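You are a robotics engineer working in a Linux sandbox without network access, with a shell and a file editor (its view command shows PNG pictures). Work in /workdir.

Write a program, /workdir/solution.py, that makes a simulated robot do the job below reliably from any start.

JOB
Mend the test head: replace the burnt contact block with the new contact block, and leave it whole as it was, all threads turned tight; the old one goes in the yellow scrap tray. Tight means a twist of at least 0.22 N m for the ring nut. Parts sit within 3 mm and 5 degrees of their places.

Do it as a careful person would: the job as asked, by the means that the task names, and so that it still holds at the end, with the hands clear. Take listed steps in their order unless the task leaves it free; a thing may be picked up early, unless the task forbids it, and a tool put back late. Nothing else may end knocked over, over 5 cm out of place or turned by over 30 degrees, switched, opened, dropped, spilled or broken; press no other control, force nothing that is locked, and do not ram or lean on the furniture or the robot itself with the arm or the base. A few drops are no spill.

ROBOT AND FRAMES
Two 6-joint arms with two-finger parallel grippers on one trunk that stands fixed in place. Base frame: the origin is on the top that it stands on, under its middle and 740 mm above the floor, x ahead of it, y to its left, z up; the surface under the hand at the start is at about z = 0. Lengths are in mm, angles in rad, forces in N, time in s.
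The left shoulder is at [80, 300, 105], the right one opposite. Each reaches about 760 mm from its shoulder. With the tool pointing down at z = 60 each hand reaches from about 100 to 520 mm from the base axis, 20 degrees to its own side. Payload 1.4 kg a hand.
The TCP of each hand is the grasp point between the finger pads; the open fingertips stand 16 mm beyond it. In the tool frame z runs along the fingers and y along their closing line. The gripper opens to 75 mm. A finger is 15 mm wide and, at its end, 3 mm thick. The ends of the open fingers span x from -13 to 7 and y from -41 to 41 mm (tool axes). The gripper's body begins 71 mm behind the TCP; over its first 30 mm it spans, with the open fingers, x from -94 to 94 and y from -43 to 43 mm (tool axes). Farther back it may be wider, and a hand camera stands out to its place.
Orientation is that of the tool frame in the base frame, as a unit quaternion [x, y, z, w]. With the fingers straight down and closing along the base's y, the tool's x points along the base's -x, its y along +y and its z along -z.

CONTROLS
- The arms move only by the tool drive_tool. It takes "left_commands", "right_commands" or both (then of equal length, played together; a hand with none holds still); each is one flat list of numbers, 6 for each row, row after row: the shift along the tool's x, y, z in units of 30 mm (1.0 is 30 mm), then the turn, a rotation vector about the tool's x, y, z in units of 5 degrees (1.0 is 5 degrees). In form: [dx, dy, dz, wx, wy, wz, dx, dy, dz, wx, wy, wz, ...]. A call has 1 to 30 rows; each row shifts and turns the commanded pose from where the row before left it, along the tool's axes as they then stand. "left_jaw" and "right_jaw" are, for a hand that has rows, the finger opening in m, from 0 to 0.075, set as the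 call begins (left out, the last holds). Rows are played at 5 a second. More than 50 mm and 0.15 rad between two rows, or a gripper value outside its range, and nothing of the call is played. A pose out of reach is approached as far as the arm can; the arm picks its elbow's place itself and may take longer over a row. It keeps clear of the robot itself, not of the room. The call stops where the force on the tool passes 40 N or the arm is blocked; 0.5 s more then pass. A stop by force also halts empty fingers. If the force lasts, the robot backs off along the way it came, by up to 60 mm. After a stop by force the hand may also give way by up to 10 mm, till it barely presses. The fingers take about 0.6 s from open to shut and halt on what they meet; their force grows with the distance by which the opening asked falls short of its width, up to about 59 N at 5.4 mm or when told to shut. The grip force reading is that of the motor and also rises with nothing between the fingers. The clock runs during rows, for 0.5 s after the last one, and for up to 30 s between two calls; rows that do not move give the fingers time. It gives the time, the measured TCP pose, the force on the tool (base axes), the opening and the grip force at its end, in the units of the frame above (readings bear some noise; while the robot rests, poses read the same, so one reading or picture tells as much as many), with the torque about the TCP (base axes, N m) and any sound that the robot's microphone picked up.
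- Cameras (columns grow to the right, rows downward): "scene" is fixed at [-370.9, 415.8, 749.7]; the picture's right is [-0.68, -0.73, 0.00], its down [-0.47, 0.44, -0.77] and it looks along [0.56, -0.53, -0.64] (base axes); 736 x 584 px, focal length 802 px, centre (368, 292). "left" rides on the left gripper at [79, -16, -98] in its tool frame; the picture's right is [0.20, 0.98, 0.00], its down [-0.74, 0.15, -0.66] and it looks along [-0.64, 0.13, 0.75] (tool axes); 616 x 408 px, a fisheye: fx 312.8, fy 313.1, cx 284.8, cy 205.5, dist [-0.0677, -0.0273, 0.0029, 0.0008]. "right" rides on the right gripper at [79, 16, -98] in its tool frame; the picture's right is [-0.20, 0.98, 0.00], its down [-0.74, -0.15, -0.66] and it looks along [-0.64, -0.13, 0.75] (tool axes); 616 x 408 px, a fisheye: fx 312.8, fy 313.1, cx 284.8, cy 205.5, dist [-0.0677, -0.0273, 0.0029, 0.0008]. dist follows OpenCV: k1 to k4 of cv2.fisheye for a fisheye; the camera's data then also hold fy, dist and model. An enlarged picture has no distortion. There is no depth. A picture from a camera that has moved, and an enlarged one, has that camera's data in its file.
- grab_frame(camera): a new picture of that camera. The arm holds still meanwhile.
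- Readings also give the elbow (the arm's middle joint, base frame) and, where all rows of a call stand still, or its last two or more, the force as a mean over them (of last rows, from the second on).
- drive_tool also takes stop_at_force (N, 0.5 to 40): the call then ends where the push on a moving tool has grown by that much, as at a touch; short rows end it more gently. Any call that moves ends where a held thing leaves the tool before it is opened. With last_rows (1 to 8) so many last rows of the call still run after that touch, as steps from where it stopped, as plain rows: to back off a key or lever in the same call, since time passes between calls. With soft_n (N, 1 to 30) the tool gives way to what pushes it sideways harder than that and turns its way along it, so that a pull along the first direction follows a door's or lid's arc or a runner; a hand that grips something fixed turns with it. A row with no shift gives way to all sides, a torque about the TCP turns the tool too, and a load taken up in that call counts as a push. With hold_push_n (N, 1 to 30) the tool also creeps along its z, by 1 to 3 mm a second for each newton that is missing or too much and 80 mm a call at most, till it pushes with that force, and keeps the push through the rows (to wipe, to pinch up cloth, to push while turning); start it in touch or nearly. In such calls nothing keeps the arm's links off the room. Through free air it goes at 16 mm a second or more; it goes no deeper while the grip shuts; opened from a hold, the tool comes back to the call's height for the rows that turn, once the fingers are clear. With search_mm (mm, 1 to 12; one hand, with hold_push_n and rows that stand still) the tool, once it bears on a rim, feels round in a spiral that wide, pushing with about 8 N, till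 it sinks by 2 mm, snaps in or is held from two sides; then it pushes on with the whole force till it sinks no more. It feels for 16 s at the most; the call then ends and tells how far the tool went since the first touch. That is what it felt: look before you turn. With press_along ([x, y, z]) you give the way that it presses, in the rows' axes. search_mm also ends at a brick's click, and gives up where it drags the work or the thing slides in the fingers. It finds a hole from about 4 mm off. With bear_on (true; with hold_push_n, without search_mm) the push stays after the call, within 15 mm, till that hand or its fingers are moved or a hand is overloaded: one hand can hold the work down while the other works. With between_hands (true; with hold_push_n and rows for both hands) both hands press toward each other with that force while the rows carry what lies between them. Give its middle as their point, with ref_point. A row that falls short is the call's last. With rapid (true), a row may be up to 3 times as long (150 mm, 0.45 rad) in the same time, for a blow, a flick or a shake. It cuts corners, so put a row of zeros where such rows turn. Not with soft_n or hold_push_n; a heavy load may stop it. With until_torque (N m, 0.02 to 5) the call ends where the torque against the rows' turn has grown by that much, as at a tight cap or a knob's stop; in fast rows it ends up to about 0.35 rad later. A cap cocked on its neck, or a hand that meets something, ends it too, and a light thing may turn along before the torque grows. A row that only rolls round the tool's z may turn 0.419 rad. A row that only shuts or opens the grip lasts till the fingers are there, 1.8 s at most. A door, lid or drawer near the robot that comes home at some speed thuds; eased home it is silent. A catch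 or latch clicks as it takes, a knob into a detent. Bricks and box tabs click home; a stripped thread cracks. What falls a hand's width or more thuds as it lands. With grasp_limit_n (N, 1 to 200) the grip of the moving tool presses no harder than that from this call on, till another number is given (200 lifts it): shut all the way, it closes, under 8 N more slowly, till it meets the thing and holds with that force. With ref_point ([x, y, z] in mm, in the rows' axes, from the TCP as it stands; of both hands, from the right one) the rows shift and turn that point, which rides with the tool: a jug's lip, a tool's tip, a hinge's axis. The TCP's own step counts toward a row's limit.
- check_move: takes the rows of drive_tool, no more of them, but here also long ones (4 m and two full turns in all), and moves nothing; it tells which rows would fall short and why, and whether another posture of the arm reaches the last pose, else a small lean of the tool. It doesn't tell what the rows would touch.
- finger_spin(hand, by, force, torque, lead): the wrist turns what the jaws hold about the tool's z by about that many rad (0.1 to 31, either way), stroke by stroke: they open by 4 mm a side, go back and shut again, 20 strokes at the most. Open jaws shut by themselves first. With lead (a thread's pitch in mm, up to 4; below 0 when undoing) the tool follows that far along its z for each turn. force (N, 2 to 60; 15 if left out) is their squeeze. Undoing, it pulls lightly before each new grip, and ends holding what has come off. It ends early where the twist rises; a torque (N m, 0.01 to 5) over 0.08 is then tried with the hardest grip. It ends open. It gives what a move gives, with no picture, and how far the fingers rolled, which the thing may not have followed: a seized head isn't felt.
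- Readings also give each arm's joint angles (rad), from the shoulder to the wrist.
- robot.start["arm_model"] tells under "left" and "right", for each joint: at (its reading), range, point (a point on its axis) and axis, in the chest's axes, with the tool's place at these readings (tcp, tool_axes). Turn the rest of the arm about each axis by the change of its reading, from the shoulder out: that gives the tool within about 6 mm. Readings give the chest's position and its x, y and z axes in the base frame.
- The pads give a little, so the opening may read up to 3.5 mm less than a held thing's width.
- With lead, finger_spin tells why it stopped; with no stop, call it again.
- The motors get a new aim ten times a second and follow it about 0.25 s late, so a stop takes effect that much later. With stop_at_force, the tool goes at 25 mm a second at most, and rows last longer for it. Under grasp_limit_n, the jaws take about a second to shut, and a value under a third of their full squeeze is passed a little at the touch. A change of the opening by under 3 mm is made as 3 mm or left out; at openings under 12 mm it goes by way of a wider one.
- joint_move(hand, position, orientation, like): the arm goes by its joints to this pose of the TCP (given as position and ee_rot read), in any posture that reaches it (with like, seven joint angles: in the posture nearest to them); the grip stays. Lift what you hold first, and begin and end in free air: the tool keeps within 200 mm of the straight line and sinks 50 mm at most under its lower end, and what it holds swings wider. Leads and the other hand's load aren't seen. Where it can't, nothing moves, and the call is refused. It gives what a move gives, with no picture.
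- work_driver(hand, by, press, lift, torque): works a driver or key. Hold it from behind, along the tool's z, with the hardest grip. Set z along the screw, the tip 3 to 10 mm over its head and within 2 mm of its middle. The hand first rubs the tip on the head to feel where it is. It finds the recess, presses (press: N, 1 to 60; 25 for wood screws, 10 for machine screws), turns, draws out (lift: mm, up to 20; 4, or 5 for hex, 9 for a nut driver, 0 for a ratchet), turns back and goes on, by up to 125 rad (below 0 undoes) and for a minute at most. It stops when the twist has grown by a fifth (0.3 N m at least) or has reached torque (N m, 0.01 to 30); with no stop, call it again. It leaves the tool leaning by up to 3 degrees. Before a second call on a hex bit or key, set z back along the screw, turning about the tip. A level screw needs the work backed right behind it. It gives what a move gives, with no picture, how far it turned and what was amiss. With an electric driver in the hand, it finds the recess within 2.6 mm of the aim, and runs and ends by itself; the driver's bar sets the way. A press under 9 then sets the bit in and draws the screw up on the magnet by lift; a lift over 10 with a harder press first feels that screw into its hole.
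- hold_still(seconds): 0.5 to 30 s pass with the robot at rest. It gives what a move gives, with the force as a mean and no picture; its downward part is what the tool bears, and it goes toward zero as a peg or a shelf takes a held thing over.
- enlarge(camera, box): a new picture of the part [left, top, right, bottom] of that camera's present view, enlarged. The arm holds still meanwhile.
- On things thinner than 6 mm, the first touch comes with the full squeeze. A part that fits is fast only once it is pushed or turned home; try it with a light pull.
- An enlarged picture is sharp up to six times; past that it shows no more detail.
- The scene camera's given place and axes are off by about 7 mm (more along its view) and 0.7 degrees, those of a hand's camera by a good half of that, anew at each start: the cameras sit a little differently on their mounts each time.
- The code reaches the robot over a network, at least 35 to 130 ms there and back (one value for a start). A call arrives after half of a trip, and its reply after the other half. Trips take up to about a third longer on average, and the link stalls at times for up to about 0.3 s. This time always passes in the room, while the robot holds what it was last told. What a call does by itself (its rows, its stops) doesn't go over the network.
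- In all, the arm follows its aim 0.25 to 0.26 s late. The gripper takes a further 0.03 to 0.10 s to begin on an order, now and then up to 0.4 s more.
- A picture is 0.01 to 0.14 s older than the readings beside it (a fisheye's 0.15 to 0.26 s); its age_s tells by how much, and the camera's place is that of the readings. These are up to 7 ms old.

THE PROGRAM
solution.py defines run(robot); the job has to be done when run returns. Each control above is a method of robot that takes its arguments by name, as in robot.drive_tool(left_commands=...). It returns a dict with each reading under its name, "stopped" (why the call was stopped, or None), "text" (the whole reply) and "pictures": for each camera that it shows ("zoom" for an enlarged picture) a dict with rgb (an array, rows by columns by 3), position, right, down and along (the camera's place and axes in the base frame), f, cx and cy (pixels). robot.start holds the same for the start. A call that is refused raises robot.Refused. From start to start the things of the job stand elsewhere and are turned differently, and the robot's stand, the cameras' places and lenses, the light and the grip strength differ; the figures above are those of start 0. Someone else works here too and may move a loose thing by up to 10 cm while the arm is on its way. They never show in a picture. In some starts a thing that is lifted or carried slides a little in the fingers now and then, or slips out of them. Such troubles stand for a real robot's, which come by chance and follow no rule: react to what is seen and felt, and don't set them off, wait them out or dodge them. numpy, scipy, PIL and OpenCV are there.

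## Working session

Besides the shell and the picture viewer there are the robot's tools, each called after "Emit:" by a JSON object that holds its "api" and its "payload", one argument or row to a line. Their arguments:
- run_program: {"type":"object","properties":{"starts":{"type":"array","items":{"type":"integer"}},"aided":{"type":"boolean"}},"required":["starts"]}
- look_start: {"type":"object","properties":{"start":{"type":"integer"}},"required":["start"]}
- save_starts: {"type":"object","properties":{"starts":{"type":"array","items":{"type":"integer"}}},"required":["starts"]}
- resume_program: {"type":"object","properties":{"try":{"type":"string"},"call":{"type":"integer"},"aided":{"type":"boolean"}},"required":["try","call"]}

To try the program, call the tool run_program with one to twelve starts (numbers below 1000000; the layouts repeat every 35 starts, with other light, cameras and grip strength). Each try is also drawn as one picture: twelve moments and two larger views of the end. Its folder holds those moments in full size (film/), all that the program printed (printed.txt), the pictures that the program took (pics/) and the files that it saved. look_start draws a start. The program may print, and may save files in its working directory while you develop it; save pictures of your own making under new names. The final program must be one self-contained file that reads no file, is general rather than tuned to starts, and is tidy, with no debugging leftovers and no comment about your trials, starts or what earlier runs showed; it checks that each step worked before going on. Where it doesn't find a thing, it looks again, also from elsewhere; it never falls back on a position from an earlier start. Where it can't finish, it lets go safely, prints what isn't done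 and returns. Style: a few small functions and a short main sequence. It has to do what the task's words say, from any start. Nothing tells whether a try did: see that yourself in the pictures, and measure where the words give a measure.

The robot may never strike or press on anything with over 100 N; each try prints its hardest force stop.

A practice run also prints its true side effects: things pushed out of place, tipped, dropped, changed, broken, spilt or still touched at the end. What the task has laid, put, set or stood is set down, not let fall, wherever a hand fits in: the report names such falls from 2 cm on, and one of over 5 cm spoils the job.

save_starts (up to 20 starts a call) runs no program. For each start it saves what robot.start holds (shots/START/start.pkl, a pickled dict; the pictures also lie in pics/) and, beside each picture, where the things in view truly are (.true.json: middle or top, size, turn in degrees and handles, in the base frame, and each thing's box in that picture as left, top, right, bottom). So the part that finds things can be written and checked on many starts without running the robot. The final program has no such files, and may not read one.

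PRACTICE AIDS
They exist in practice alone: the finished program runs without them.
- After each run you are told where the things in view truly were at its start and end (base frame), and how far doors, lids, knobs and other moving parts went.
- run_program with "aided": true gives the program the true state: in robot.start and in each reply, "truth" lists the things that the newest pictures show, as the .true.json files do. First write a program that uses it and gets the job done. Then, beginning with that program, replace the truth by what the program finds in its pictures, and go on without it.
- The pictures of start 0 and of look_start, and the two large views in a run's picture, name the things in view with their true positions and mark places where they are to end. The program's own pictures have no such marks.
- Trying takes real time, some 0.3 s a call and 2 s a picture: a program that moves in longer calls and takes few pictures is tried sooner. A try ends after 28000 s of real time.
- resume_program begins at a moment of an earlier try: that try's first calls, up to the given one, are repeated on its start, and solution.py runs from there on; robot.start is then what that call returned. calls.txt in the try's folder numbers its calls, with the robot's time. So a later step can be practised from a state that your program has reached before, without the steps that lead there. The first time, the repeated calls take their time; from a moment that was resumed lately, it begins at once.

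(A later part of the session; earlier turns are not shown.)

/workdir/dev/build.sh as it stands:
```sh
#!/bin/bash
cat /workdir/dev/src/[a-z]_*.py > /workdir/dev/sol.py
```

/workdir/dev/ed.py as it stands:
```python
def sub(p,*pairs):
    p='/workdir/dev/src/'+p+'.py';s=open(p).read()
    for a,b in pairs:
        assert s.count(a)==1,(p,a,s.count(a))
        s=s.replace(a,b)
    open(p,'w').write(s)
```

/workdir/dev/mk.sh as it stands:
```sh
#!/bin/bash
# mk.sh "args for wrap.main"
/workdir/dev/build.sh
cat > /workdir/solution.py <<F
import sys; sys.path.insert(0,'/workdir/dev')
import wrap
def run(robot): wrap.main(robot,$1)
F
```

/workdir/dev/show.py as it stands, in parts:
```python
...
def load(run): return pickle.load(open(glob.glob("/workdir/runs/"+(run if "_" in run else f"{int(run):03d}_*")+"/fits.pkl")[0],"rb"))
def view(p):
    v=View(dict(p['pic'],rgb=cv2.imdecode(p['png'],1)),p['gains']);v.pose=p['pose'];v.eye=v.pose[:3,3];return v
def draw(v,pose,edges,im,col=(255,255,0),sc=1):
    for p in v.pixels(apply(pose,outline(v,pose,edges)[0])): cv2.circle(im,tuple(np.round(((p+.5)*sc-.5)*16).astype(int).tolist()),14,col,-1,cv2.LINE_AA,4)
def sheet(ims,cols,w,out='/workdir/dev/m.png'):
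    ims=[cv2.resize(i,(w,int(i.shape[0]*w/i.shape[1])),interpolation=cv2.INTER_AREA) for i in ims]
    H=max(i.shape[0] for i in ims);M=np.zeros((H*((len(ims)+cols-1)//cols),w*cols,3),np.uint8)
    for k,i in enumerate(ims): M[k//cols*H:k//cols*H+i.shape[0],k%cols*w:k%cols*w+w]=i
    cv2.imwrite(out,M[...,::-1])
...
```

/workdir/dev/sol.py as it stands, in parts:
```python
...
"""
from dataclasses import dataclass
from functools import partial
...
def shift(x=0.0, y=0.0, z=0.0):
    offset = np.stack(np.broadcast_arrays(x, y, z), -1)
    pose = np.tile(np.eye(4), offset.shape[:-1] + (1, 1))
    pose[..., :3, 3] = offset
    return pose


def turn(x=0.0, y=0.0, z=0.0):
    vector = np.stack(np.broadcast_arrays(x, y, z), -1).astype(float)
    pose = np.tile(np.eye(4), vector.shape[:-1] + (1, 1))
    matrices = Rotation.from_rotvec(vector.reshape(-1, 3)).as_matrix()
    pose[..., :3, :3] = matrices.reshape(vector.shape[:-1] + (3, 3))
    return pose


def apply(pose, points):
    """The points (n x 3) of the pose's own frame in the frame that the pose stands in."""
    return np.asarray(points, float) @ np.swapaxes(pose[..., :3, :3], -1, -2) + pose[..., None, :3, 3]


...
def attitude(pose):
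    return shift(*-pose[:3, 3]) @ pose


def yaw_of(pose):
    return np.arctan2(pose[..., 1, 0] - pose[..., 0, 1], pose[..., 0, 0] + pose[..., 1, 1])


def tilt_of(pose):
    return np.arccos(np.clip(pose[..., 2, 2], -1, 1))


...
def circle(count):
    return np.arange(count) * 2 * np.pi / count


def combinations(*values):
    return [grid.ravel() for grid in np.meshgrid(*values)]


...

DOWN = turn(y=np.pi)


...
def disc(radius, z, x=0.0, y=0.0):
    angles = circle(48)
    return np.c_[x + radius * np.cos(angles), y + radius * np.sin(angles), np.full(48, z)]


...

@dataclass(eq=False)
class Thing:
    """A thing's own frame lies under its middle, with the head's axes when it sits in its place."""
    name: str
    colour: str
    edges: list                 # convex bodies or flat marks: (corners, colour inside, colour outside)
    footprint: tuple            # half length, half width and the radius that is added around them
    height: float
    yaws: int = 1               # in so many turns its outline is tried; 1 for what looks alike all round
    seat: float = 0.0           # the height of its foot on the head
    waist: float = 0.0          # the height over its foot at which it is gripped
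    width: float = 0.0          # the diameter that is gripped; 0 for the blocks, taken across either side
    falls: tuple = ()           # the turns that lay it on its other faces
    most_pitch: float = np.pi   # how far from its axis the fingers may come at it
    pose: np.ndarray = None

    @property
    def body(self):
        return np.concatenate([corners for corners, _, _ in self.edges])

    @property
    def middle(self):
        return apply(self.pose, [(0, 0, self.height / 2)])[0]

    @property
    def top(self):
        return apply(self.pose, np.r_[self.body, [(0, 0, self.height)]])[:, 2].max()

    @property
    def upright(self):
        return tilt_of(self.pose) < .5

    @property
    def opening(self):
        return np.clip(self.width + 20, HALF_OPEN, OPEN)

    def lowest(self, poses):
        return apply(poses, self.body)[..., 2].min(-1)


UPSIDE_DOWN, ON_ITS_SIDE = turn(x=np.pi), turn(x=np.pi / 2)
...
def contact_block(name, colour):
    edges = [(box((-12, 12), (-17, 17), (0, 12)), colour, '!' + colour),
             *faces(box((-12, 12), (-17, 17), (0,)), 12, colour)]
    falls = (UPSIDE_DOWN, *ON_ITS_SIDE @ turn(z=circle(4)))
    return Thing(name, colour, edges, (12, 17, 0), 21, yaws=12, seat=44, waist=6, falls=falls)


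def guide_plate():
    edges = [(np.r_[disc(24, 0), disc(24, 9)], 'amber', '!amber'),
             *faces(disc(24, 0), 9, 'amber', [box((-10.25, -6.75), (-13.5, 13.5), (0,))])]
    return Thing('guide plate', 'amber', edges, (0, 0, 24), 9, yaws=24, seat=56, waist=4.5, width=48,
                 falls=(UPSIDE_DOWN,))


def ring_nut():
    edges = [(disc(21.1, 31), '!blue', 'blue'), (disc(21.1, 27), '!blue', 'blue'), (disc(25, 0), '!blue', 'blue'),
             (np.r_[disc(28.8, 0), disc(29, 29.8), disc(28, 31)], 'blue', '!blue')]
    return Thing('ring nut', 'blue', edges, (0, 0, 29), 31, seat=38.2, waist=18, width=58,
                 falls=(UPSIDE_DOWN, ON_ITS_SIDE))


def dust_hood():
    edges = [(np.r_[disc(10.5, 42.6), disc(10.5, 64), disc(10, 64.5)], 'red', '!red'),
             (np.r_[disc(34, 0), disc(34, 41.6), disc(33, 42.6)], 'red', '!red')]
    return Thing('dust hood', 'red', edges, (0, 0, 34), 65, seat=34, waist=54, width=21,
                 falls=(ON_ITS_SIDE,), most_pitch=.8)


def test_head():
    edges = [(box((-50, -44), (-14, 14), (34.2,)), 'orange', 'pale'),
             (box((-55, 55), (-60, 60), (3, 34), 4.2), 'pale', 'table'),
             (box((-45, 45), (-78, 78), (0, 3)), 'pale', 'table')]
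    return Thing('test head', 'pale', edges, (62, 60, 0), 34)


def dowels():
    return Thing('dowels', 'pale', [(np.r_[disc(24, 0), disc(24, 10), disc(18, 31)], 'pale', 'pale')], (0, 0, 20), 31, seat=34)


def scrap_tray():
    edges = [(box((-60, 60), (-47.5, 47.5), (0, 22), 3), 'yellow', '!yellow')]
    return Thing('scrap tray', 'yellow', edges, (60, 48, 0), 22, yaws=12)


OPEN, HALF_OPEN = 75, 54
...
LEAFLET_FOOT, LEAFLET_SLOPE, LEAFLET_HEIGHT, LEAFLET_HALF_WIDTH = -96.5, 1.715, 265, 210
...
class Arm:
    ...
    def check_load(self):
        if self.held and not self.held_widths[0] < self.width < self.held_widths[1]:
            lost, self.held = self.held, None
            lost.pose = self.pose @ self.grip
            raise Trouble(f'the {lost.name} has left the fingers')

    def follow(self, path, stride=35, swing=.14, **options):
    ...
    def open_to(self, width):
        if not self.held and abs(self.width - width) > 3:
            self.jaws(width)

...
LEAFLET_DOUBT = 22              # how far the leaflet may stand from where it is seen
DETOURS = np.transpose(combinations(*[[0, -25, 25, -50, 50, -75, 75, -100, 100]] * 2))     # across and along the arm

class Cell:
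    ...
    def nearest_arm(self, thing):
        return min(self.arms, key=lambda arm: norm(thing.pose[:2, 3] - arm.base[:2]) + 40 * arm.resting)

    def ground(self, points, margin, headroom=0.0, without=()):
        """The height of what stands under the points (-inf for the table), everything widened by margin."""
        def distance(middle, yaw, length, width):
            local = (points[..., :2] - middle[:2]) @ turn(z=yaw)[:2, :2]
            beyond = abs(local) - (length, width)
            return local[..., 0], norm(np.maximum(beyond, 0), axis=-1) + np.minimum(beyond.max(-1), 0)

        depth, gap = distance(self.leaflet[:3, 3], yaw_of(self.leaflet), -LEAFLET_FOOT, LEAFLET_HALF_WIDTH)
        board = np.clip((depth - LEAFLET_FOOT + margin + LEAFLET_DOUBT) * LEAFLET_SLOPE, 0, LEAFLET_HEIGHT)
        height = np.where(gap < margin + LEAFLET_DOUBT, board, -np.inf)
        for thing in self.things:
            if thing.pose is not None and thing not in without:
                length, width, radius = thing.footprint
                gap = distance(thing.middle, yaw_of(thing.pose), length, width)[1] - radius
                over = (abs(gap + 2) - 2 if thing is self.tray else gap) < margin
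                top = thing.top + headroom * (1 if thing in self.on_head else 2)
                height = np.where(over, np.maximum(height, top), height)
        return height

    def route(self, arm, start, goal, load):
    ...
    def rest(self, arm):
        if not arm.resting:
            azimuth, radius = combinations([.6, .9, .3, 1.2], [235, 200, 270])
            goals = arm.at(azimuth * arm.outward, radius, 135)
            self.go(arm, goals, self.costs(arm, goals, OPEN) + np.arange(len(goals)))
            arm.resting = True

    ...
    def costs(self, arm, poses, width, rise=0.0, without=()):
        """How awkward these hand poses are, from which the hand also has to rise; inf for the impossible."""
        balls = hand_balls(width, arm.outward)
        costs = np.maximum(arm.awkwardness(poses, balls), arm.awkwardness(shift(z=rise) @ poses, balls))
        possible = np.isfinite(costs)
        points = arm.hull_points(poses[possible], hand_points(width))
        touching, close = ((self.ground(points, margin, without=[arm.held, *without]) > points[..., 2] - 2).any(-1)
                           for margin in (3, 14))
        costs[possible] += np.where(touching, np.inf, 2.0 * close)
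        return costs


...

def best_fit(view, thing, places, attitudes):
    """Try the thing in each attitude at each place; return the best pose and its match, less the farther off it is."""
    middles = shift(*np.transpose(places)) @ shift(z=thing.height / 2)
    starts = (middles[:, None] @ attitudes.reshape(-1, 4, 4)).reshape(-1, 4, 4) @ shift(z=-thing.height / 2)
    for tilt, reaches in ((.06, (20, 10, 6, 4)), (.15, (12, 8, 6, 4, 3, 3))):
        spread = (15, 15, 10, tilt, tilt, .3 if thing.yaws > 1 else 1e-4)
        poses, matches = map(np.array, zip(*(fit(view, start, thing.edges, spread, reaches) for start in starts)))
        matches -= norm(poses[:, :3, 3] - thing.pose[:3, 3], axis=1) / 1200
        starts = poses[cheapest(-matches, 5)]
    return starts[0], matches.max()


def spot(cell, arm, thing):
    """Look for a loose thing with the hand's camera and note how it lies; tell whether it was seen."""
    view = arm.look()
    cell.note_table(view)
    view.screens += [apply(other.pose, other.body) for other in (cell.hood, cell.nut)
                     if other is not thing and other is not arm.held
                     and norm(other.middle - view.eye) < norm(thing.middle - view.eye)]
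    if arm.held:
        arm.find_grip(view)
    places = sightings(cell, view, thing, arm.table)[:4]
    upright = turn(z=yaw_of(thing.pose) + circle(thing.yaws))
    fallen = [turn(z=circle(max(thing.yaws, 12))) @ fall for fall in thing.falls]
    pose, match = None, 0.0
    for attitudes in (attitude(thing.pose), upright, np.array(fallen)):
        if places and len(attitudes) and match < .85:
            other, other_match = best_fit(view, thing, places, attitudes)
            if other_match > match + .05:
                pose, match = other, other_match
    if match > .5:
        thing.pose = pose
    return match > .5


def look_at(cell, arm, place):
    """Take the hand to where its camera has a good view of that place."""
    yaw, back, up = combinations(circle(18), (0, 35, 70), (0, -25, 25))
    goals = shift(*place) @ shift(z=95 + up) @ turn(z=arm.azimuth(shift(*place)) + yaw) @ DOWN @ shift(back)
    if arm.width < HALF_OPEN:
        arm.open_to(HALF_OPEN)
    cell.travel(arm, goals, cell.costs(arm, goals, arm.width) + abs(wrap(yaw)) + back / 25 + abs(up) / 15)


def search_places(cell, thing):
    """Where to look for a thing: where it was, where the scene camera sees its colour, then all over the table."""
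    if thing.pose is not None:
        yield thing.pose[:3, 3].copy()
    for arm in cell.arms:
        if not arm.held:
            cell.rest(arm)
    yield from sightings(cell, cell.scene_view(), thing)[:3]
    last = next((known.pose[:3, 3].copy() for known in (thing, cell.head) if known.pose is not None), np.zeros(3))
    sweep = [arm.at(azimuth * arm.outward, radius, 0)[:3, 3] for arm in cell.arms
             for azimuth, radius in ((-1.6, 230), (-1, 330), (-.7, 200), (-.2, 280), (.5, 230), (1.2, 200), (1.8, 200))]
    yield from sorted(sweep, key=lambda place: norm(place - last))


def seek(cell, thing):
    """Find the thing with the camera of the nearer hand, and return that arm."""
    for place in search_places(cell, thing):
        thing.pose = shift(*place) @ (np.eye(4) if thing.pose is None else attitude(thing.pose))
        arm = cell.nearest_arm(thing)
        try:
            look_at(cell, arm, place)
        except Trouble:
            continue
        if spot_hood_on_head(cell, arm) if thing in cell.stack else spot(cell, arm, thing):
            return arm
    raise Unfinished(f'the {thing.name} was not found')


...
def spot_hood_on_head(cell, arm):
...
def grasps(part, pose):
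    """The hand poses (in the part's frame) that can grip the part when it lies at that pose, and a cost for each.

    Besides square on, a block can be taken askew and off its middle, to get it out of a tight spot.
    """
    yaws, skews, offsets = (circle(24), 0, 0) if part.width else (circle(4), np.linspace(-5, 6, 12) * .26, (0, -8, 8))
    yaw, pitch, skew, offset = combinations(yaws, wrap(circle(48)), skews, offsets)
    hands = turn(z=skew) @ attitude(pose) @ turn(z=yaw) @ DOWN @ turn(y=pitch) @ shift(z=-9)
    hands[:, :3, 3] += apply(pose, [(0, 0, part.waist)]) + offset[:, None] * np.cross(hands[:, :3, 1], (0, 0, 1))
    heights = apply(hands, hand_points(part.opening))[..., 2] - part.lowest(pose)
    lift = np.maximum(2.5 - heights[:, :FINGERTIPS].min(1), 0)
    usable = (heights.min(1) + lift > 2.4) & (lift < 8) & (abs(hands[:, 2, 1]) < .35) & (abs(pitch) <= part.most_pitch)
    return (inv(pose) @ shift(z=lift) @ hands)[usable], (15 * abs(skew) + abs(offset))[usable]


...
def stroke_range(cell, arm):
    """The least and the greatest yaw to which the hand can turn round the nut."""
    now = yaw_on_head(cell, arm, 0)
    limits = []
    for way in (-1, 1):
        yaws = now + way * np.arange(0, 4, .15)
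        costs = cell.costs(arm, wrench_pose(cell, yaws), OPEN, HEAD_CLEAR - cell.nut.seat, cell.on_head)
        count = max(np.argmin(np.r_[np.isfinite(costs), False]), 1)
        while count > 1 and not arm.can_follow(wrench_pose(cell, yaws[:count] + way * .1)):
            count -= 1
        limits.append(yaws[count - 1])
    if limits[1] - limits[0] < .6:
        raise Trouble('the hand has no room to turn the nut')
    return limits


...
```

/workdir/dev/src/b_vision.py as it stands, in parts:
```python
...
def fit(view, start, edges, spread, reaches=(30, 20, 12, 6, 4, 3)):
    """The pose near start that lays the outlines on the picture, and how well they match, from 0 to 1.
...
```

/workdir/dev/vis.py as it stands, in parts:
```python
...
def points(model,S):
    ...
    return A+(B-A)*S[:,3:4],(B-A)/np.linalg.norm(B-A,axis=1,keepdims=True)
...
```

```bash
cd /workdir/dev; cat ed.py; python3 - <<'E'
from ed import sub
sub('a_head',
("""    waist: float = 0.0          # the height over its foot at which it is gripped
    width: float = 0.0          # the diameter that is gripped; 0 for the blocks, taken across either side
    falls: tuple = ()           # the turns that lay it on its other faces
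    most_pitch: float = np.pi   # how far from its axis the fingers may come at it
    pose: np.ndarray = None
""","""    hold: Hold = None
    hold_if_fallen: Hold = None
    falls: tuple = ()           # the turns that lay it on its other faces
    pose: np.ndarray = None
"""),
("""@dataclass(eq=False)
class Thing:""","""@dataclass
class Hold:
    \"\"\"Where a thing is gripped.\"\"\"
    waist: float                # the height over its foot
    width: float = 0.0          # the diameter there; 0 for the blocks, which are taken across either side
    most_pitch: float = np.pi   # how far from its axis the fingers may come at it


@dataclass(eq=False)
class Thing:"""),
("""    @property
    def opening(self):
        return np.clip(self.width + 20, HALF_OPEN, OPEN)
""","""    @property
    def present_hold(self):
        return self.hold_if_fallen if self.hold_if_fallen and not self.upright else self.hold

    @property
    def waist(self):
        return self.present_hold.waist

    @property
    def width(self):
        return self.present_hold.width

    @property
    def opening(self):
        return np.clip(self.width + 20, HALF_OPEN, OPEN)
"""),
("seat=44, waist=6, falls=falls)","seat=44, hold=Hold(6), falls=falls)"),
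("""seat=56, waist=4.5, width=48,
                 falls=(UPSIDE_DOWN,))""","""seat=56, hold=Hold(4.5, 48),
                 falls=(UPSIDE_DOWN,))"""),
("seat=38.2, waist=18, width=58,","seat=38.2, hold=Hold(18, 58),"),
("""seat=34, waist=54, width=21,
                 falls=(ON_ITS_SIDE,), most_pitch=.8)""","""seat=34, hold=Hold(54, 21, .5),
                 hold_if_fallen=Hold(24, 68), falls=(ON_ITS_SIDE, turn(x=2.38), UPSIDE_DOWN))"""),
("""    return Thing('dowels', 'pale', [(np.r_[disc(24, 0), disc(24, 10), disc(18, 31)], 'pale', 'pale')], (0, 0, 20), 31, seat=34)
""","""    edges = [(np.r_[disc(24, 0), disc(24, 10), disc(18, 31)], 'pale', 'pale')]
    return Thing('dowels', 'pale', edges, (0, 0, 20), 31, seat=34)
"""))
sub('c_arm',
("""            lost.pose = self.pose @ self.grip
            raise""","""            pose = self.pose @ self.grip
            lost.pose = shift(z=self.table - lost.lowest(pose)) @ pose
            raise"""))
sub('d_cell',
("""    def ground(self, points, margin, headroom=0.0, without=()):
        \"\"\"The height of what stands under the points (-inf for the table), everything widened by margin.\"\"\"
        def distance(middle, yaw, length, width):
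            local = (points[..., :2] - middle[:2]) @ turn(z=yaw)[:2, :2]
            beyond = abs(local) - (length, width)
            return local[..., 0], norm(np.maximum(beyond, 0), axis=-1) + np.minimum(beyond.max(-1), 0)

        depth, gap = distance(self.leaflet[:3, 3], yaw_of(self.leaflet), -LEAFLET_FOOT, LEAFLET_HALF_WIDTH)
        board = np.clip((depth - LEAFLET_FOOT + margin + LEAFLET_DOUBT) * LEAFLET_SLOPE, 0, LEAFLET_HEIGHT)
        height = np.where(gap < margin + LEAFLET_DOUBT, board, -np.inf)
        for thing in self.things:
            if thing.pose is not None and thing not in without:
                length, width, radius = thing.footprint
                gap = distance(thing.middle, yaw_of(thing.pose), length, width)[1] - radius
                over = (abs(gap + 2) - 2 if thing is self.tray else gap) < margin
                top = thing.top + headroom * (1 if thing in self.on_head else 2)
                height = np.where(over, np.maximum(height, top), height)
        return height
""","""    def tops(self, points, margin, headroom=0.0, without=()):
        \"\"\"The height of the things under the points (-inf for the table), each widened by margin.\"\"\"
        height = np.full(points.shape[:-1], -np.inf)
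        for thing in self.things:
            if thing.pose is not None and thing not in without:
                length, width, radius = thing.footprint
                gap = to_rectangle(points, thing.middle, yaw_of(thing.pose), length, width) - radius
                over = (abs(gap + 2) - 2 if thing is self.tray else gap) < margin
                top = thing.top + headroom * (1 if thing in self.on_head else 2)
                height = np.where(over, np.maximum(height, top), height)
        return height

    def to_leaflet(self, points):
        \"\"\"How far the points are from the leaflet's outline on the table, and how far behind its foot.\"\"\"
        gap = to_rectangle(points, self.leaflet[:3, 3], yaw_of(self.leaflet), -LEAFLET_FOOT, LEAFLET_HALF_WIDTH)
        return gap, (points - self.leaflet[:3, 3]) @ self.leaflet[:3, 0] - LEAFLET_FOOT

    def ground(self, points, margin, headroom=0.0, without=()):
        \"\"\"As tops, with the leaflet.\"\"\"
        gap, depth = self.to_leaflet(points)
        slope = np.clip((depth + margin + LEAFLET_DOUBT) * LEAFLET_SLOPE, 0, LEAFLET_HEIGHT)
        leaflet = np.where(gap < margin + LEAFLET_DOUBT, slope, -np.inf)
        return np.maximum(leaflet, self.tops(points, margin, headroom, without))
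"""),
("""        touching, close = ((self.ground(points, margin, without=[arm.held, *without]) > points[..., 2] - 2).any(-1)
                           for margin in (3, 14))
        costs[possible] += np.where(touching, np.inf, 2.0 * close)
        return costs
""","""        touching, close = ((self.tops(points, margin, without=[arm.held, *without]) > points[..., 2] - 2).any(-1)
                           for margin in (3, 14))
        gap, depth = self.to_leaflet(points)
        room = np.maximum(gap, np.maximum(points[..., 2], 0) / LEAFLET_SLOPE - depth).min(-1) - LEAFLET_DOUBT
        costs[possible] += (np.where(touching | (room < -30), np.inf, 2.0 * (close | (room < 14)))
                            + (room < 3) * (LAST_RESORT - 3 * room))
        return costs
"""),
("""DETOURS = np""","""LAST_RESORT = 200               # what it costs to go nearer to it than that
DETOURS = np"""))
sub('a_head',("""DOWN = turn(y=np.pi)
""","""def to_rectangle(points, middle, yaw, length, width):
    \"\"\"The distance of the points, seen from above, from a rectangle with these half sides; below zero inside.\"\"\"
    beyond = abs((points[..., :2] - middle[:2]) @ turn(z=yaw)[:2, :2]) - (length, width)
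    return norm(np.maximum(beyond, 0), axis=-1) + np.minimum(beyond.max(-1), 0)


DOWN = turn(y=np.pi)
"""))
sub('f_steps',
("""    usable = (heights.min(1) + lift > 2.4) & (lift < 8) & (abs(hands[:, 2, 1]) < .35) & (abs(pitch) <= part.most_pitch)
""","""    usable = ((heights.min(1) + lift > 2.4) & (lift < 8) & (abs(hands[:, 2, 1]) < .35)
              & (abs(pitch) <= part.present_hold.most_pitch))
"""),
("np.argmin(np.r_[np.isfinite(costs), False])","np.argmin(np.r_[costs < LAST_RESORT / 2, False])"))
sub('e_find',
("""def best_fit(view, thing, places, attitudes):
    \"\"\"Try the thing in each attitude at each place; return the best pose and its match, less the farther off it is.\"\"\"
""","""def unlikeliness(cell, arm, thing, poses):
    \"\"\"A penalty for poses that are far from the last one, hang in the air or lie in the table.\"\"\"
    support = cell.tops(apply(poses, [(0, 0, thing.height / 2)])[:, 0], max(thing.footprint), without=[thing])
    lowest = thing.lowest(poses)
    gap = np.maximum(lowest - np.maximum(support, arm.table), arm.table - lowest)
    return np.clip((gap - 8) / 50, 0, .3) + norm(poses[:, :3, 3] - thing.pose[:3, 3], axis=1) / 1200


def best_fit(view, thing, places, attitudes, penalty):
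    \"\"\"Try the thing in each attitude at each place; return the best pose and its match.\"\"\"
"""),
("""        matches -= norm(poses[:, :3, 3] - thing.pose[:3, 3], axis=1) / 1200
""","""        matches -= penalty(poses)
"""),
("""                     and norm(other.middle - view.eye) < norm(thing.middle - view.eye)]""",
"""                     and norm(other.middle - view.eye) + 25 < norm(thing.middle - view.eye)]"""),
("""    upright = turn(z=yaw_of(thing.pose) + circle(thing.yaws))
    fallen = [turn(z=circle(max(thing.yaws, 12))) @ fall for fall in thing.falls]
    pose, match = None, 0.0
    for attitudes in (attitude(thing.pose), upright, np.array(fallen)):
        if places and len(attitudes) and match < .85:
            other, other_match = best_fit(view, thing, places, attitudes)
""","""    pose, match = None, 0.0
    for attitudes, enough in likely_attitudes(thing):
        if places and match < enough:
            other, other_match = best_fit(view, thing, places, attitudes, partial(unlikeliness, cell, arm, thing))
"""),
("""def spot(cell, arm, thing):""","""def likely_attitudes(thing):
    \"\"\"How a thing may lie: as before, upright, fallen or leaning. With each, the match that makes it needless.\"\"\"
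    yield attitude(thing.pose), 1
    yield turn(z=yaw_of(thing.pose) + circle(thing.yaws)), .85
    if thing.falls:
        yield np.array([turn(z=circle(max(thing.yaws, 12))) @ fall for fall in thing.falls]), .85
        way, tilt, yaw = combinations(circle(8), (.7, 1.4, 2.4), circle(min(thing.yaws, 8)))
        yield turn(z=way) @ turn(x=tilt) @ turn(z=yaw), .75


def spot(cell, arm, thing):"""),
("""    if arm.width < HALF_OPEN:
        arm.open_to(HALF_OPEN)
    cell.travel""","""    cell.travel"""),
("""    for arm in cell.arms:
        if not arm.held:
            cell.rest(arm)
""","""    for arm in cell.arms:
        with suppress(Trouble):
            if not arm.held:
                cell.rest(arm)
"""),
("""    \"\"\"Find the thing with the camera of the nearer hand, and return that arm.\"\"\"
    for place in search_places(cell, thing):
        thing.pose = shift(*place) @ (np.eye(4) if thing.pose is None else attitude(thing.pose))
        arm = cell.nearest_arm(thing)
        try:
            look_at(cell, arm, place)
        except Trouble:
            continue
        if spot_hood_on_head(cell, arm) if thing in cell.stack else spot(cell, arm, thing):
            return arm
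""","""    \"\"\"Find the thing with a hand's camera: from where that is, if it is over the thing, else from other places.\"\"\"
    find = spot_hood_on_head if thing in cell.stack else partial(spot, thing=thing)
    for arm in cell.arms:
        arm.open_to(max(arm.width, HALF_OPEN))
        if thing.pose is not None and norm(thing.middle[:2] - arm.pose[:2, 3]) < 50 and find(cell, arm):
            return
    for place in search_places(cell, thing):
        thing.pose = shift(*place) @ (np.eye(4) if thing.pose is None else attitude(thing.pose))
        arm = cell.nearest_arm(thing)
        with suppress(Trouble):
            look_at(cell, arm, place)
            if find(cell, arm):
                return
"""))
sub('a_head',("from dataclasses","from contextlib import suppress\nfrom dataclasses"))
E
sed -i 's/lambda r,c,a,t:log(.  spot.,t.name,r,fmt(t.pose),f"m{max(\[f\[.match.\] for f in FITS\[-15:\] if (f\[.pose.\]==t.pose).all()\]+\[0\]):.2f} #{len(PICS)-1}"))/lambda r,c,a,thing:log("  spot",thing.name,r,fmt(thing.pose),"m%.2f #%d"%(max([f["match"] for f in FITS[-25:] if (f["pose"]==thing.pose).all()]+[0]),len(PICS)-1)))/' wrap.py; grep -n "'spot'" wrap.py; ./build.sh
cat > t25.py <<'E'
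"""offline spot on a stored picture: t25.py RUN cp picid thing side x y"""
from show import *
import time
np.set_printoptions(precision=1,suppress=True)
def refresh(cell):
    fresh=[test_head(),dowels(),scrap_tray(),dust_hood(),ring_nut(),guide_plate(),contact_block('burnt contact block','brown'),contact_block('new contact block','green')]
    for t in cell.things:
        for f in fresh:
            if f.name==t.name: p=t.pose;t.__dict__.clear();t.__dict__.update(f.__dict__);t.pose=p
def test(run,cp,ids,name,side,xy):
    PICS,FITS=load(run);ims=[]
    for i in ids:
        cell,_=pickle.load(open(f'../runs/{run}/cp{cp}.pkl','rb'));refresh(cell);t=getattr(cell,name);a=cell.arms[side]
        if t in cell.stack: cell.stack.remove(t)
        t.pose=shift(*xy);v=view(PICS[i]);v.screens=[f for f in FITS if f['id']==i][0]['screens'][:4];a.look=lambda:v
        t0=time.time();r=spot(cell,a,t);m=fit(v,t.pose,t.edges,[1e-3]*6,(3,))[1]
        print(run,i,r,t.pose[:3,3],f'tilt {np.degrees(tilt_of(t.pose)):.0f} low {t.lowest(t.pose):.0f} m{m:.2f} {time.time()-t0:.1f}s')
        im=np.clip(v.image*1.15,0,255).astype(np.uint8);draw(v,t.pose,t.edges,im);ims.append(im)
    return ims
if __name__=='__main__':
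    ims=test('034_start14',1,[10,11,12,13,14],'hood',0,(265,183))+test('034_start31',1,[10,11],'hood',0,(333,368))+test('034_start26',3,[14,16],'plate',0,(265,366))
    sheet(ims,3,420)
E
python3 t25.py
```

```text
def sub(p,*pairs):
    p='/workdir/dev/src/'+p+'.py';s=open(p).read()
    for a,b in pairs:
        assert s.count(a)==1,(p,a,s.count(a))
        s=s.replace(a,b)
    open(p,'w').write(s)
59:    patch(sol,'spot',lambda r,c,a,thing:log("  spot",thing.name,r,fmt(thing.pose),"m%.2f #%d"%(max([f["match"] for f in FITS[-25:] if (f["pose"]==thing.pose).all()]+[0]),len(PICS)-1)))
034_start14 10 True [268.9 164.5  53.5] tilt 137 low -1 m0.97 1.5s
034_start14 11 True [268.8 164.4  53.2] tilt 137 low -1 m0.94 1.1s
034_start14 12 True [278.9 150.   53.9] tilt 138 low -1 m0.96 0.9s
034_start14 13 True [277.8 149.   53.2] tilt 140 low -2 m0.96 0.8s
034_start14 14 True [281.5 149.6  60.2] tilt 142 low 3 m0.64 1.3s
034_start31 10 True [382.3 280.7  61.8] tilt 178 low -3 m0.94 1.2s
034_start31 11 True [377.5 281.3  63.4] tilt 178 low -1 m0.94 0.9s
034_start26 14 True [276.5 328.2  20.4] tilt 62 low -1 m1.00 11.3s
034_start26 16 False [265. 366.   0.] tilt 0 low 0 m0.00 12.1s
```

View /workdir/dev/m.png

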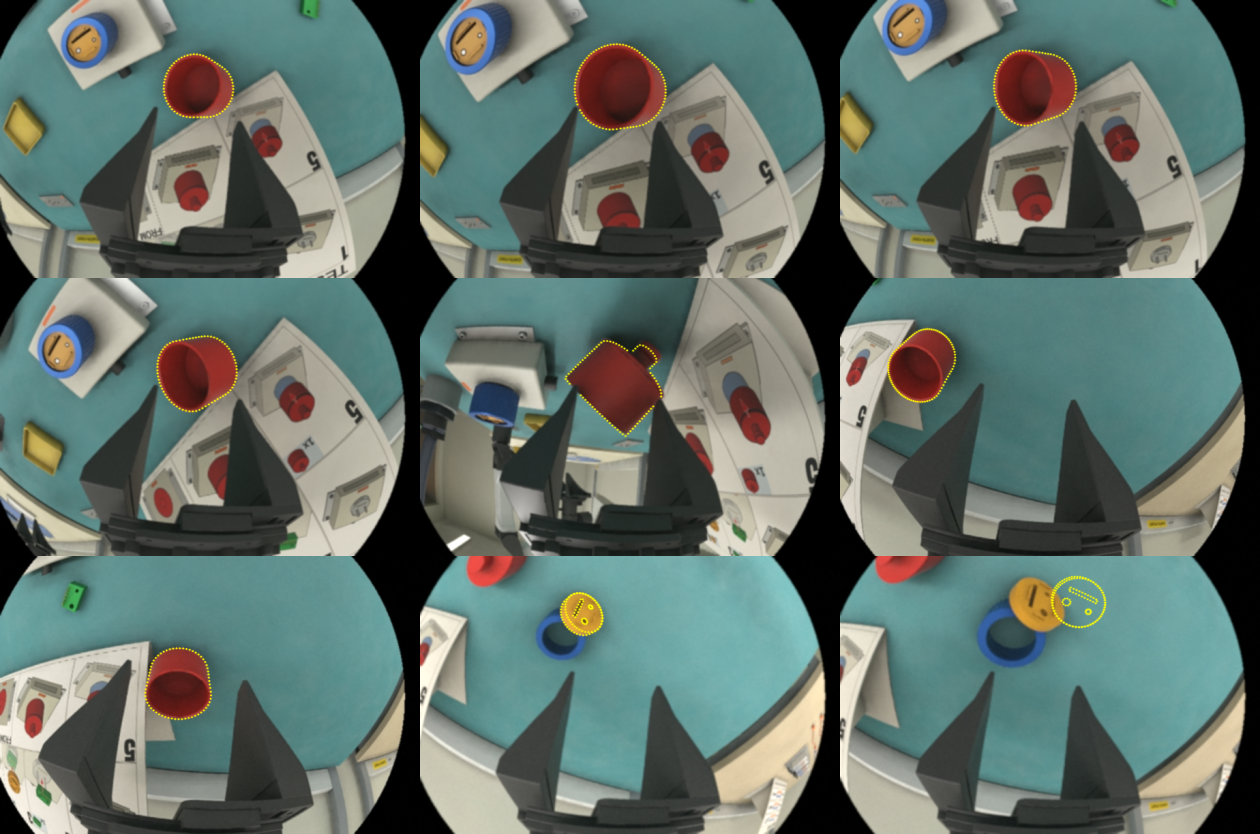

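```bash
cd /workdir/dev; python3 - <<'E'
from ed import sub
sub('e_find',
("""    middles = shift(*np.transpose(places)) @ shift(z=thing.height / 2)
    starts = (middles[:, None] @ attitudes.reshape(-1, 4, 4)).reshape(-1, 4, 4) @ shift(z=-thing.height / 2)
""","""    attitudes = attitudes.reshape(-1, 4, 4) @ shift(z=-thing.height / 2)
    middles = np.add(places, (0, 0, thing.height / 2))[:, None]
    rise = np.maximum(-thing.lowest(attitudes) - thing.height / 2, 0)[:, None]
    middles = middles + (view.eye - middles) * rise / (view.eye - middles)[..., 2:]
    starts = (shift(*np.moveaxis(middles, -1, 0)) @ attitudes).reshape(-1, 4, 4)
"""),
("circle(8), (.7, 1.4, 2.4), circle(min(thing.yaws, 8)))","circle(8), (.5, 1.1, 1.6, 2.1, 2.6), circle(min(thing.yaws, 8)))"))
E
./build.sh; python3 t25.py
```

```text
034_start14 10 True [268.9 164.5  53.5] tilt 137 low -1 m0.97 1.6s
034_start14 11 True [268.8 164.4  53.2] tilt 137 low -1 m0.94 1.0s
034_start14 12 True [278.9 150.   53.9] tilt 138 low -1 m0.96 0.9s
034_start14 13 True [277.8 149.   53.2] tilt 140 low -2 m0.96 0.9s
034_start14 14 True [281.5 149.6  60.2] tilt 142 low 3 m0.64 3.1s
034_start31 10 True [382.3 280.7  61.8] tilt 178 low -3 m0.94 2.0s
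034_start31 11 True [377.5 281.3  63.4] tilt 178 low -1 m0.94 0.9s
034_start26 14 True [276.3 328.2  21.3] tilt 62 low 0 m1.00 13.8s
034_start26 16 True [279.8 329.8  21.1] tilt 62 low -0 m0.99 12.1s
```

```bash
cd /workdir/dev; ./mk.sh "verb=1,inject=(.5,.2,1),seed=1,stop=2"
```

```text
(no output)
```

Emit:
{"api": "run_program", "payload": {
  "starts": [14,31,20,28,0,3,8,19,23,26,33,21]
}}

```text
start 14: the program ran to its end; ended at 72 s after 65 calls; force stops 0; side effects: none; picture: runs/037_start14/film.png
truly, at the start (base frame, mm): new contact block middle [228.0, 354.0, 10.0], turned 156.0 degrees; dust hood middle [175.0, 100.0, 66.0], turned -90.0 degrees; nest plate middle [455.0, -340.0, 9.0], turned -95.0 degrees; antistatic pad middle [155.0, 320.0, 4.0], turned -90.0 degrees; yellow scrap tray middle [218.0, -176.0, 11.0], turned -81.0 degrees; leaflet middle [467.0, 108.0, 133.0], turned -72.0 degrees
truly, at the end (base frame, mm): new contact block middle [228.0, 354.0, 10.0], turned 156.0 degrees; guide plate middle [175.0, 100.0, 62.0], turned -90.0 degrees; dust hood middle [261.0, 205.0, 32.0], turned -64.0 degrees; ring nut middle [175.0, 100.0, 53.0], turned -90.0 degrees; burnt contact block middle [175.0, 100.0, 54.0], turned -90.0 degrees; yellow scrap tray top [218.0, -176.0, 4.0], turned -81.0 degrees; antistatic pad middle [155.0, 320.0, 4.0], turned -90.0 degrees; nest plate middle [455.0, -340.0, 9.0], turned -95.0 degrees; yellow scrap tray middle [218.0, -176.0, 11.0], turned -81.0 degrees; leaflet middle [467.0, 108.0, 133.0], turned -72.0 degrees
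The test head is mended.

start 31: the program ran to its end; ended at 73 s after 64 calls; force stops 0; side effects: none; picture: runs/037_start31/film.png
truly, at the start (base frame, mm): new contact block middle [287.0, 139.0, 10.0], turned -26.0 degrees; dust hood middle [175.0, 100.0, 66.0], turned -90.0 degrees; yellow scrap tray top [204.0, -176.0, 4.0], turned -119.0 degrees; nest plate middle [455.0, -340.0, 9.0], turned -95.0 degrees; antistatic pad middle [155.0, 320.0, 4.0], turned -90.0 degrees; yellow scrap tray middle [204.0, -176.0, 11.0], turned -119.0 degrees; leaflet middle [489.0, 55.0, 133.0], turned -77.0 degrees
truly, at the end (base frame, mm): new contact block middle [287.0, 139.0, 10.0], turned -26.0 degrees; guide plate middle [175.0, 100.0, 62.0], turned -90.0 degrees; dust hood middle [316.0, 378.0, 32.0], turned 28.0 degrees; ring nut middle [175.0, 100.0, 53.0], turned -90.0 degrees; antistatic pad middle [155.0, 320.0, 4.0], turned -90.0 degrees; nest plate middle [455.0, -340.0, 9.0], turned -95.0 degrees; yellow scrap tray middle [204.0, -176.0, 11.0], turned -119.0 degrees; leaflet middle [489.0, 55.0, 133.0], turned -77.0 degrees
The test head is mended.

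start 20: the program ran to its end; ended at 67 s after 62 calls; force stops 0; side effects: none; picture: runs/037_start20/film.png
truly, at the start (base frame, mm): new contact block middle [310.0, 76.0, 10.0], turned 0.0 degrees; dust hood middle [175.0, 100.0, 66.0], turned -90.0 degrees; yellow scrap tray top [154.0, -175.0, 4.0], turned -76.0 degrees; nest plate middle [455.0, -340.0, 9.0], turned -95.0 degrees; antistatic pad middle [155.0, 320.0, 4.0], turned -90.0 degrees; leaflet middle [484.0, 128.0, 133.0], turned -86.0 degrees; yellow scrap tray middle [154.0, -175.0, 11.0], turned -76.0 degrees
truly, at the end (base frame, mm): new contact block middle [310.0, 76.0, 10.0], turned 0.0 degrees; guide plate middle [175.0, 100.0, 62.0], turned -90.0 degrees; dust hood middle [262.0, 278.0, 32.0], turned -41.0 degrees; ring nut middle [175.0, 100.0, 53.0], turned -90.0 degrees; burnt contact block middle [175.0, 100.0, 54.0], turned -90.0 degrees; yellow scrap tray top [154.0, -175.0, 4.0], turned -76.0 degrees; antistatic pad middle [155.0, 320.0, 4.0], turned -90.0 degrees; nest plate middle [455.0, -340.0, 9.0], turned -95.0 degrees; yellow scrap tray middle [154.0, -175.0, 11.0], turned -76.0 degrees; leaflet middle [484.0, 128.0, 133.0], turned -86.0 degrees
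The test head is mended.

start 28: the program ran to its end; ended at 163 s after 120 calls; force stops 0; side effects: none; picture: runs/037_start28/film.png
truly, at the start (base frame, mm): new contact block middle [278.0, 185.0, 10.0], turned 92.0 degrees; dust hood middle [175.0, 0.0, 66.0], turned -90.0 degrees; nest plate middle [455.0, -440.0, 9.0], turned -95.0 degrees; leaflet middle [482.0, -82.0, 133.0], turned -83.0 degrees; yellow scrap tray middle [191.0, -249.0, 11.0], turned -105.0 degrees; antistatic pad middle [155.0, 220.0, 4.0], turned -90.0 degrees
truly, at the end (base frame, mm): new contact block middle [277.0, 185.0, 10.0], turned 92.0 degrees; guide plate middle [175.0, 0.0, 62.0], turned -90.0 degrees; dust hood middle [319.0, 438.0, 32.0], turned 122.0 degrees; ring nut middle [175.0, 0.0, 53.0], turned -90.0 degrees; yellow scrap tray top [191.0, -250.0, 4.0], turned -105.0 degrees; yellow scrap tray middle [191.0, -250.0, 11.0], turned -105.0 degrees; nest plate middle [455.0, -440.0, 9.0], turned -95.0 degrees; antistatic pad middle [155.0, 220.0, 4.0], turned -90.0 degrees; leaflet middle [482.0, -82.0, 133.0], turned -83.0 degrees
The test head is mended.

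start 0: the program ran to its end; ended at 74 s after 65 calls; force stops 0; side effects: none; picture: runs/037_start0/film.png
truly, at the start (base frame, mm): new contact block middle [186.0, 132.0, 10.0], turned 36.0 degrees; dust hood middle [125.0, -50.0, 66.0], turned -90.0 degrees; yellow scrap tray top [261.0, -320.0, 4.0], turned -129.0 degrees; yellow scrap tray middle [261.0, -320.0, 11.0], turned -129.0 degrees; nest plate middle [405.0, -490.0, 9.0], turned -96.0 degrees; leaflet middle [413.0, 54.0, 133.0], turned -78.0 degrees; antistatic pad middle [105.0, 170.0, 4.0], turned -90.0 degrees
truly, at the end (base frame, mm): new contact block middle [186.0, 132.0, 10.0], turned 36.0 degrees; guide plate middle [125.0, -50.0, 62.0], turned -90.0 degrees; dust hood middle [242.0, -191.0, 32.0], turned -89.0 degrees; ring nut middle [125.0, -50.0, 53.0], turned -90.0 degrees; yellow scrap tray top [261.0, -320.0, 4.0], turned -129.0 degrees; yellow scrap tray middle [261.0, -320.0, 11.0], turned -129.0 degrees; nest plate middle [405.0, -490.0, 9.0], turned -96.0 degrees; antistatic pad middle [105.0, 170.0, 4.0], turned -90.0 degrees; leaflet middle [413.0, 54.0, 133.0], turned -78.0 degrees
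The test head is mended.

start 3: the program ran to its end; ended at 151 s after 119 calls; force stops 0; side effects: none; picture: runs/037_start3/film.png
truly, at the start (base frame, mm): new contact block middle [186.0, -59.0, 10.0], turned 54.0 degrees; dust hood middle [175.0, 100.0, 66.0], turned -90.0 degrees; yellow scrap tray top [225.0, -195.0, 4.0], turned -68.0 degrees; nest plate middle [455.0, -340.0, 9.0], turned -95.0 degrees; antistatic pad middle [155.0, 320.0, 4.0], turned -90.0 degrees; yellow scrap tray middle [225.0, -195.0, 11.0], turned -68.0 degrees; leaflet middle [415.0, 82.0, 133.0], turned -93.0 degrees
truly, at the end (base frame, mm): new contact block middle [186.0, -59.0, 10.0], turned 54.0 degrees; guide plate middle [175.0, 100.0, 62.0], turned -90.0 degrees; dust hood middle [300.0, 425.0, 32.0], turned 97.0 degrees; ring nut middle [175.0, 100.0, 53.0], turned -90.0 degrees; yellow scrap tray top [225.0, -195.0, 4.0], turned -68.0 degrees; antistatic pad middle [155.0, 320.0, 4.0], turned -90.0 degrees; nest plate middle [455.0, -340.0, 9.0], turned -95.0 degrees; yellow scrap tray middle [225.0, -195.0, 11.0], turned -68.0 degrees; leaflet middle [415.0, 82.0, 133.0], turned -93.0 degrees
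The test head is mended.

start 8: the program ran to its end; ended at 51 s after 46 calls; force stops 0; side effects: none; picture: runs/037_start8/film.png
truly, at the start (base frame, mm): new contact block middle [179.0, -82.0, 10.0], turned -50.0 degrees; dust hood middle [175.0, -200.0, 66.0], turned -90.0 degrees; leaflet middle [487.0, -282.0, 133.0], turned -98.0 degrees; antistatic pad middle [155.0, 20.0, 4.0], turned -90.0 degrees; yellow scrap tray middle [141.0, -484.0, 11.0], turned -122.0 degrees; nest plate middle [455.0, -640.0, 9.0], turned -95.0 degrees
truly, at the end (base frame, mm): new contact block middle [179.0, -82.0, 10.0], turned -50.0 degrees; guide plate middle [175.0, -200.0, 62.0], turned -90.0 degrees; dust hood middle [260.0, -359.0, 32.0], turned -121.0 degrees; ring nut middle [175.0, -200.0, 53.0], turned -90.0 degrees; yellow scrap tray top [141.0, -484.0, 4.0], turned -122.0 degrees; yellow scrap tray middle [141.0, -484.0, 11.0], turned -122.0 degrees; leaflet middle [487.0, -282.0, 133.0], turned -98.0 degrees; nest plate middle [455.0, -640.0, 9.0], turned -95.0 degrees; antistatic pad middle [155.0, 20.0, 4.0], turned -90.0 degrees
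The test head is mended.

start 19: the program ran to its end; ended at 54 s after 43 calls; force stops 0; side effects: none; picture: runs/037_start19/film.png
truly, at the start (base frame, mm): new contact block middle [273.0, 301.0, 10.0], turned 125.0 degrees; dust hood middle [175.0, 100.0, 66.0], turned -90.0 degrees; yellow scrap tray top [221.0, -163.0, 4.0], turned -69.0 degrees; nest plate middle [455.0, -340.0, 9.0], turned -95.0 degrees; antistatic pad middle [155.0, 320.0, 4.0], turned -90.0 degrees; leaflet middle [462.0, 171.0, 133.0], turned -92.0 degrees; yellow scrap tray middle [221.0, -163.0, 11.0], turned -69.0 degrees
truly, at the end (base frame, mm): new contact block middle [273.0, 301.0, 10.0], turned 125.0 degrees; guide plate middle [175.0, 100.0, 62.0], turned -90.0 degrees; dust hood middle [280.0, 204.0, 32.0], turned -60.0 degrees; ring nut middle [175.0, 100.0, 53.0], turned -90.0 degrees; yellow scrap tray top [221.0, -163.0, 4.0], turned -69.0 degrees; antistatic pad middle [155.0, 320.0, 4.0], turned -90.0 degrees; nest plate middle [455.0, -340.0, 9.0], turned -95.0 degrees; yellow scrap tray middle [221.0, -163.0, 11.0], turned -69.0 degrees; leaflet middle [462.0, 171.0, 133.0], turned -92.0 degrees
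The test head is mended.

start 23: the program ran to its end; ended at 59 s after 46 calls; force stops 0; side effects: none; picture: runs/037_start23/film.png
truly, at the start (base frame, mm): new contact block middle [195.0, 350.0, 10.0], turned 39.0 degrees; dust hood middle [175.0, 200.0, 66.0], turned -90.0 degrees; yellow scrap tray top [159.0, 11.0, 4.0], turned -62.0 degrees; leaflet middle [403.0, 300.0, 133.0], turned -76.0 degrees; nest plate middle [455.0, -240.0, 9.0], turned -95.0 degrees; antistatic pad middle [155.0, 420.0, 4.0], turned -90.0 degrees; yellow scrap tray middle [159.0, 11.0, 11.0], turned -62.0 degrees
truly, at the end (base frame, mm): new contact block middle [195.0, 350.0, 10.0], turned 39.0 degrees; guide plate middle [175.0, 200.0, 62.0], turned -90.0 degrees; dust hood middle [135.0, 542.0, 32.0], turned 58.0 degrees; ring nut middle [175.0, 200.0, 53.0], turned -90.0 degrees; yellow scrap tray top [159.0, 11.0, 4.0], turned -62.0 degrees; antistatic pad middle [155.0, 420.0, 4.0], turned -90.0 degrees; leaflet middle [403.0, 300.0, 133.0], turned -76.0 degrees; nest plate middle [455.0, -240.0, 9.0], turned -95.0 degrees
The test head is mended.

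start 26: the program ran to its end; ended at 75 s after 62 calls; force stops 0; side effects: none; picture: runs/037_start26/film.png
truly, at the start (base frame, mm): new contact block middle [280.0, 70.0, 10.0], turned -150.0 degrees; dust hood middle [175.0, 50.0, 66.0], turned -90.0 degrees; yellow scrap tray top [171.0, -193.0, 4.0], turned -100.0 degrees; nest plate middle [455.0, -390.0, 9.0], turned -95.0 degrees; yellow scrap tray middle [171.0, -193.0, 11.0], turned -100.0 degrees; leaflet middle [481.0, -25.0, 133.0], turned -84.0 degrees
truly, at the end (base frame, mm): new contact block middle [280.0, 70.0, 10.0], turned -150.0 degrees; guide plate middle [175.0, 50.0, 62.0], turned -90.0 degrees; dust hood middle [313.0, 300.0, 32.0], turned 5.0 degrees; ring nut middle [175.0, 50.0, 53.0], turned -90.0 degrees; yellow scrap tray top [171.0, -193.0, 4.0], turned -100.0 degrees; antistatic pad middle [155.0, 270.0, 4.0], turned -90.0 degrees; nest plate middle [455.0, -390.0, 9.0], turned -95.0 degrees; yellow scrap tray middle [171.0, -193.0, 11.0], turned -100.0 degrees
The test head is mended.

start 33: the program ran to its end; ended at 89 s after 65 calls; force stops 0; side effects: none; picture: runs/037_start33/film.png
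truly, at the start (base frame, mm): new contact block middle [9.0, 174.0, 18.0], turned 6.0 degrees; dust hood middle [125.0, 50.0, 66.0], turned -90.0 degrees; yellow scrap tray top [133.0, -136.0, 4.0], turned -90.0 degrees; nest plate middle [405.0, -390.0, 9.0], turned -95.0 degrees; leaflet middle [441.0, 39.0, 133.0], turned -72.0 degrees; yellow scrap tray middle [133.0, -136.0, 11.0], turned -90.0 degrees
truly, at the end (base frame, mm): new contact block middle [9.0, 174.0, 18.0], turned 6.0 degrees; guide plate middle [125.0, 50.0, 62.0], turned -90.0 degrees; dust hood middle [321.0, 366.0, 32.0], turned 153.0 degrees; ring nut middle [125.0, 50.0, 53.0], turned -90.0 degrees; nest plate middle [405.0, -390.0, 9.0], turned -95.0 degrees; yellow scrap tray middle [133.0, -136.0, 11.0], turned -90.0 degrees; antistatic pad middle [-23.0, 151.0, 4.0], turned -123.0 degrees; leaflet middle [441.0, 39.0, 133.0], turned -72.0 degrees
The test head is mended.

start 21: the program ran to its end; ended at 46 s after 43 calls; force stops 0; side effects: none; picture: runs/037_start21/film.png
truly, at the start (base frame, mm): new contact block middle [98.0, -59.0, 10.0], turned 179.0 degrees; dust hood middle [175.0, -200.0, 66.0], turned -90.0 degrees; yellow scrap tray top [147.0, -487.0, 4.0], turned -78.0 degrees; leaflet middle [466.0, -146.0, 133.0], turned -85.0 degrees; yellow scrap tray middle [147.0, -487.0, 11.0], turned -78.0 degrees; antistatic pad middle [155.0, 20.0, 4.0], turned -90.0 degrees; nest plate middle [455.0, -640.0, 9.0], turned -95.0 degrees
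truly, at the end (base frame, mm): new contact block middle [98.0, -59.0, 10.0], turned 179.0 degrees; guide plate middle [175.0, -200.0, 62.0], turned -90.0 degrees; dust hood middle [260.0, -356.0, 32.0], turned -123.0 degrees; ring nut middle [175.0, -200.0, 53.0], turned -90.0 degrees; yellow scrap tray top [147.0, -487.0, 4.0], turned -78.0 degrees; yellow scrap tray middle [147.0, -487.0, 11.0], turned -78.0 degrees; nest plate middle [455.0, -640.0, 9.0], turned -95.0 degrees; leaflet middle [466.0, -146.0, 133.0], turned -85.0 degrees; antistatic pad middle [155.0, 20.0, 4.0], turned -90.0 degrees
The test head is mended.
```

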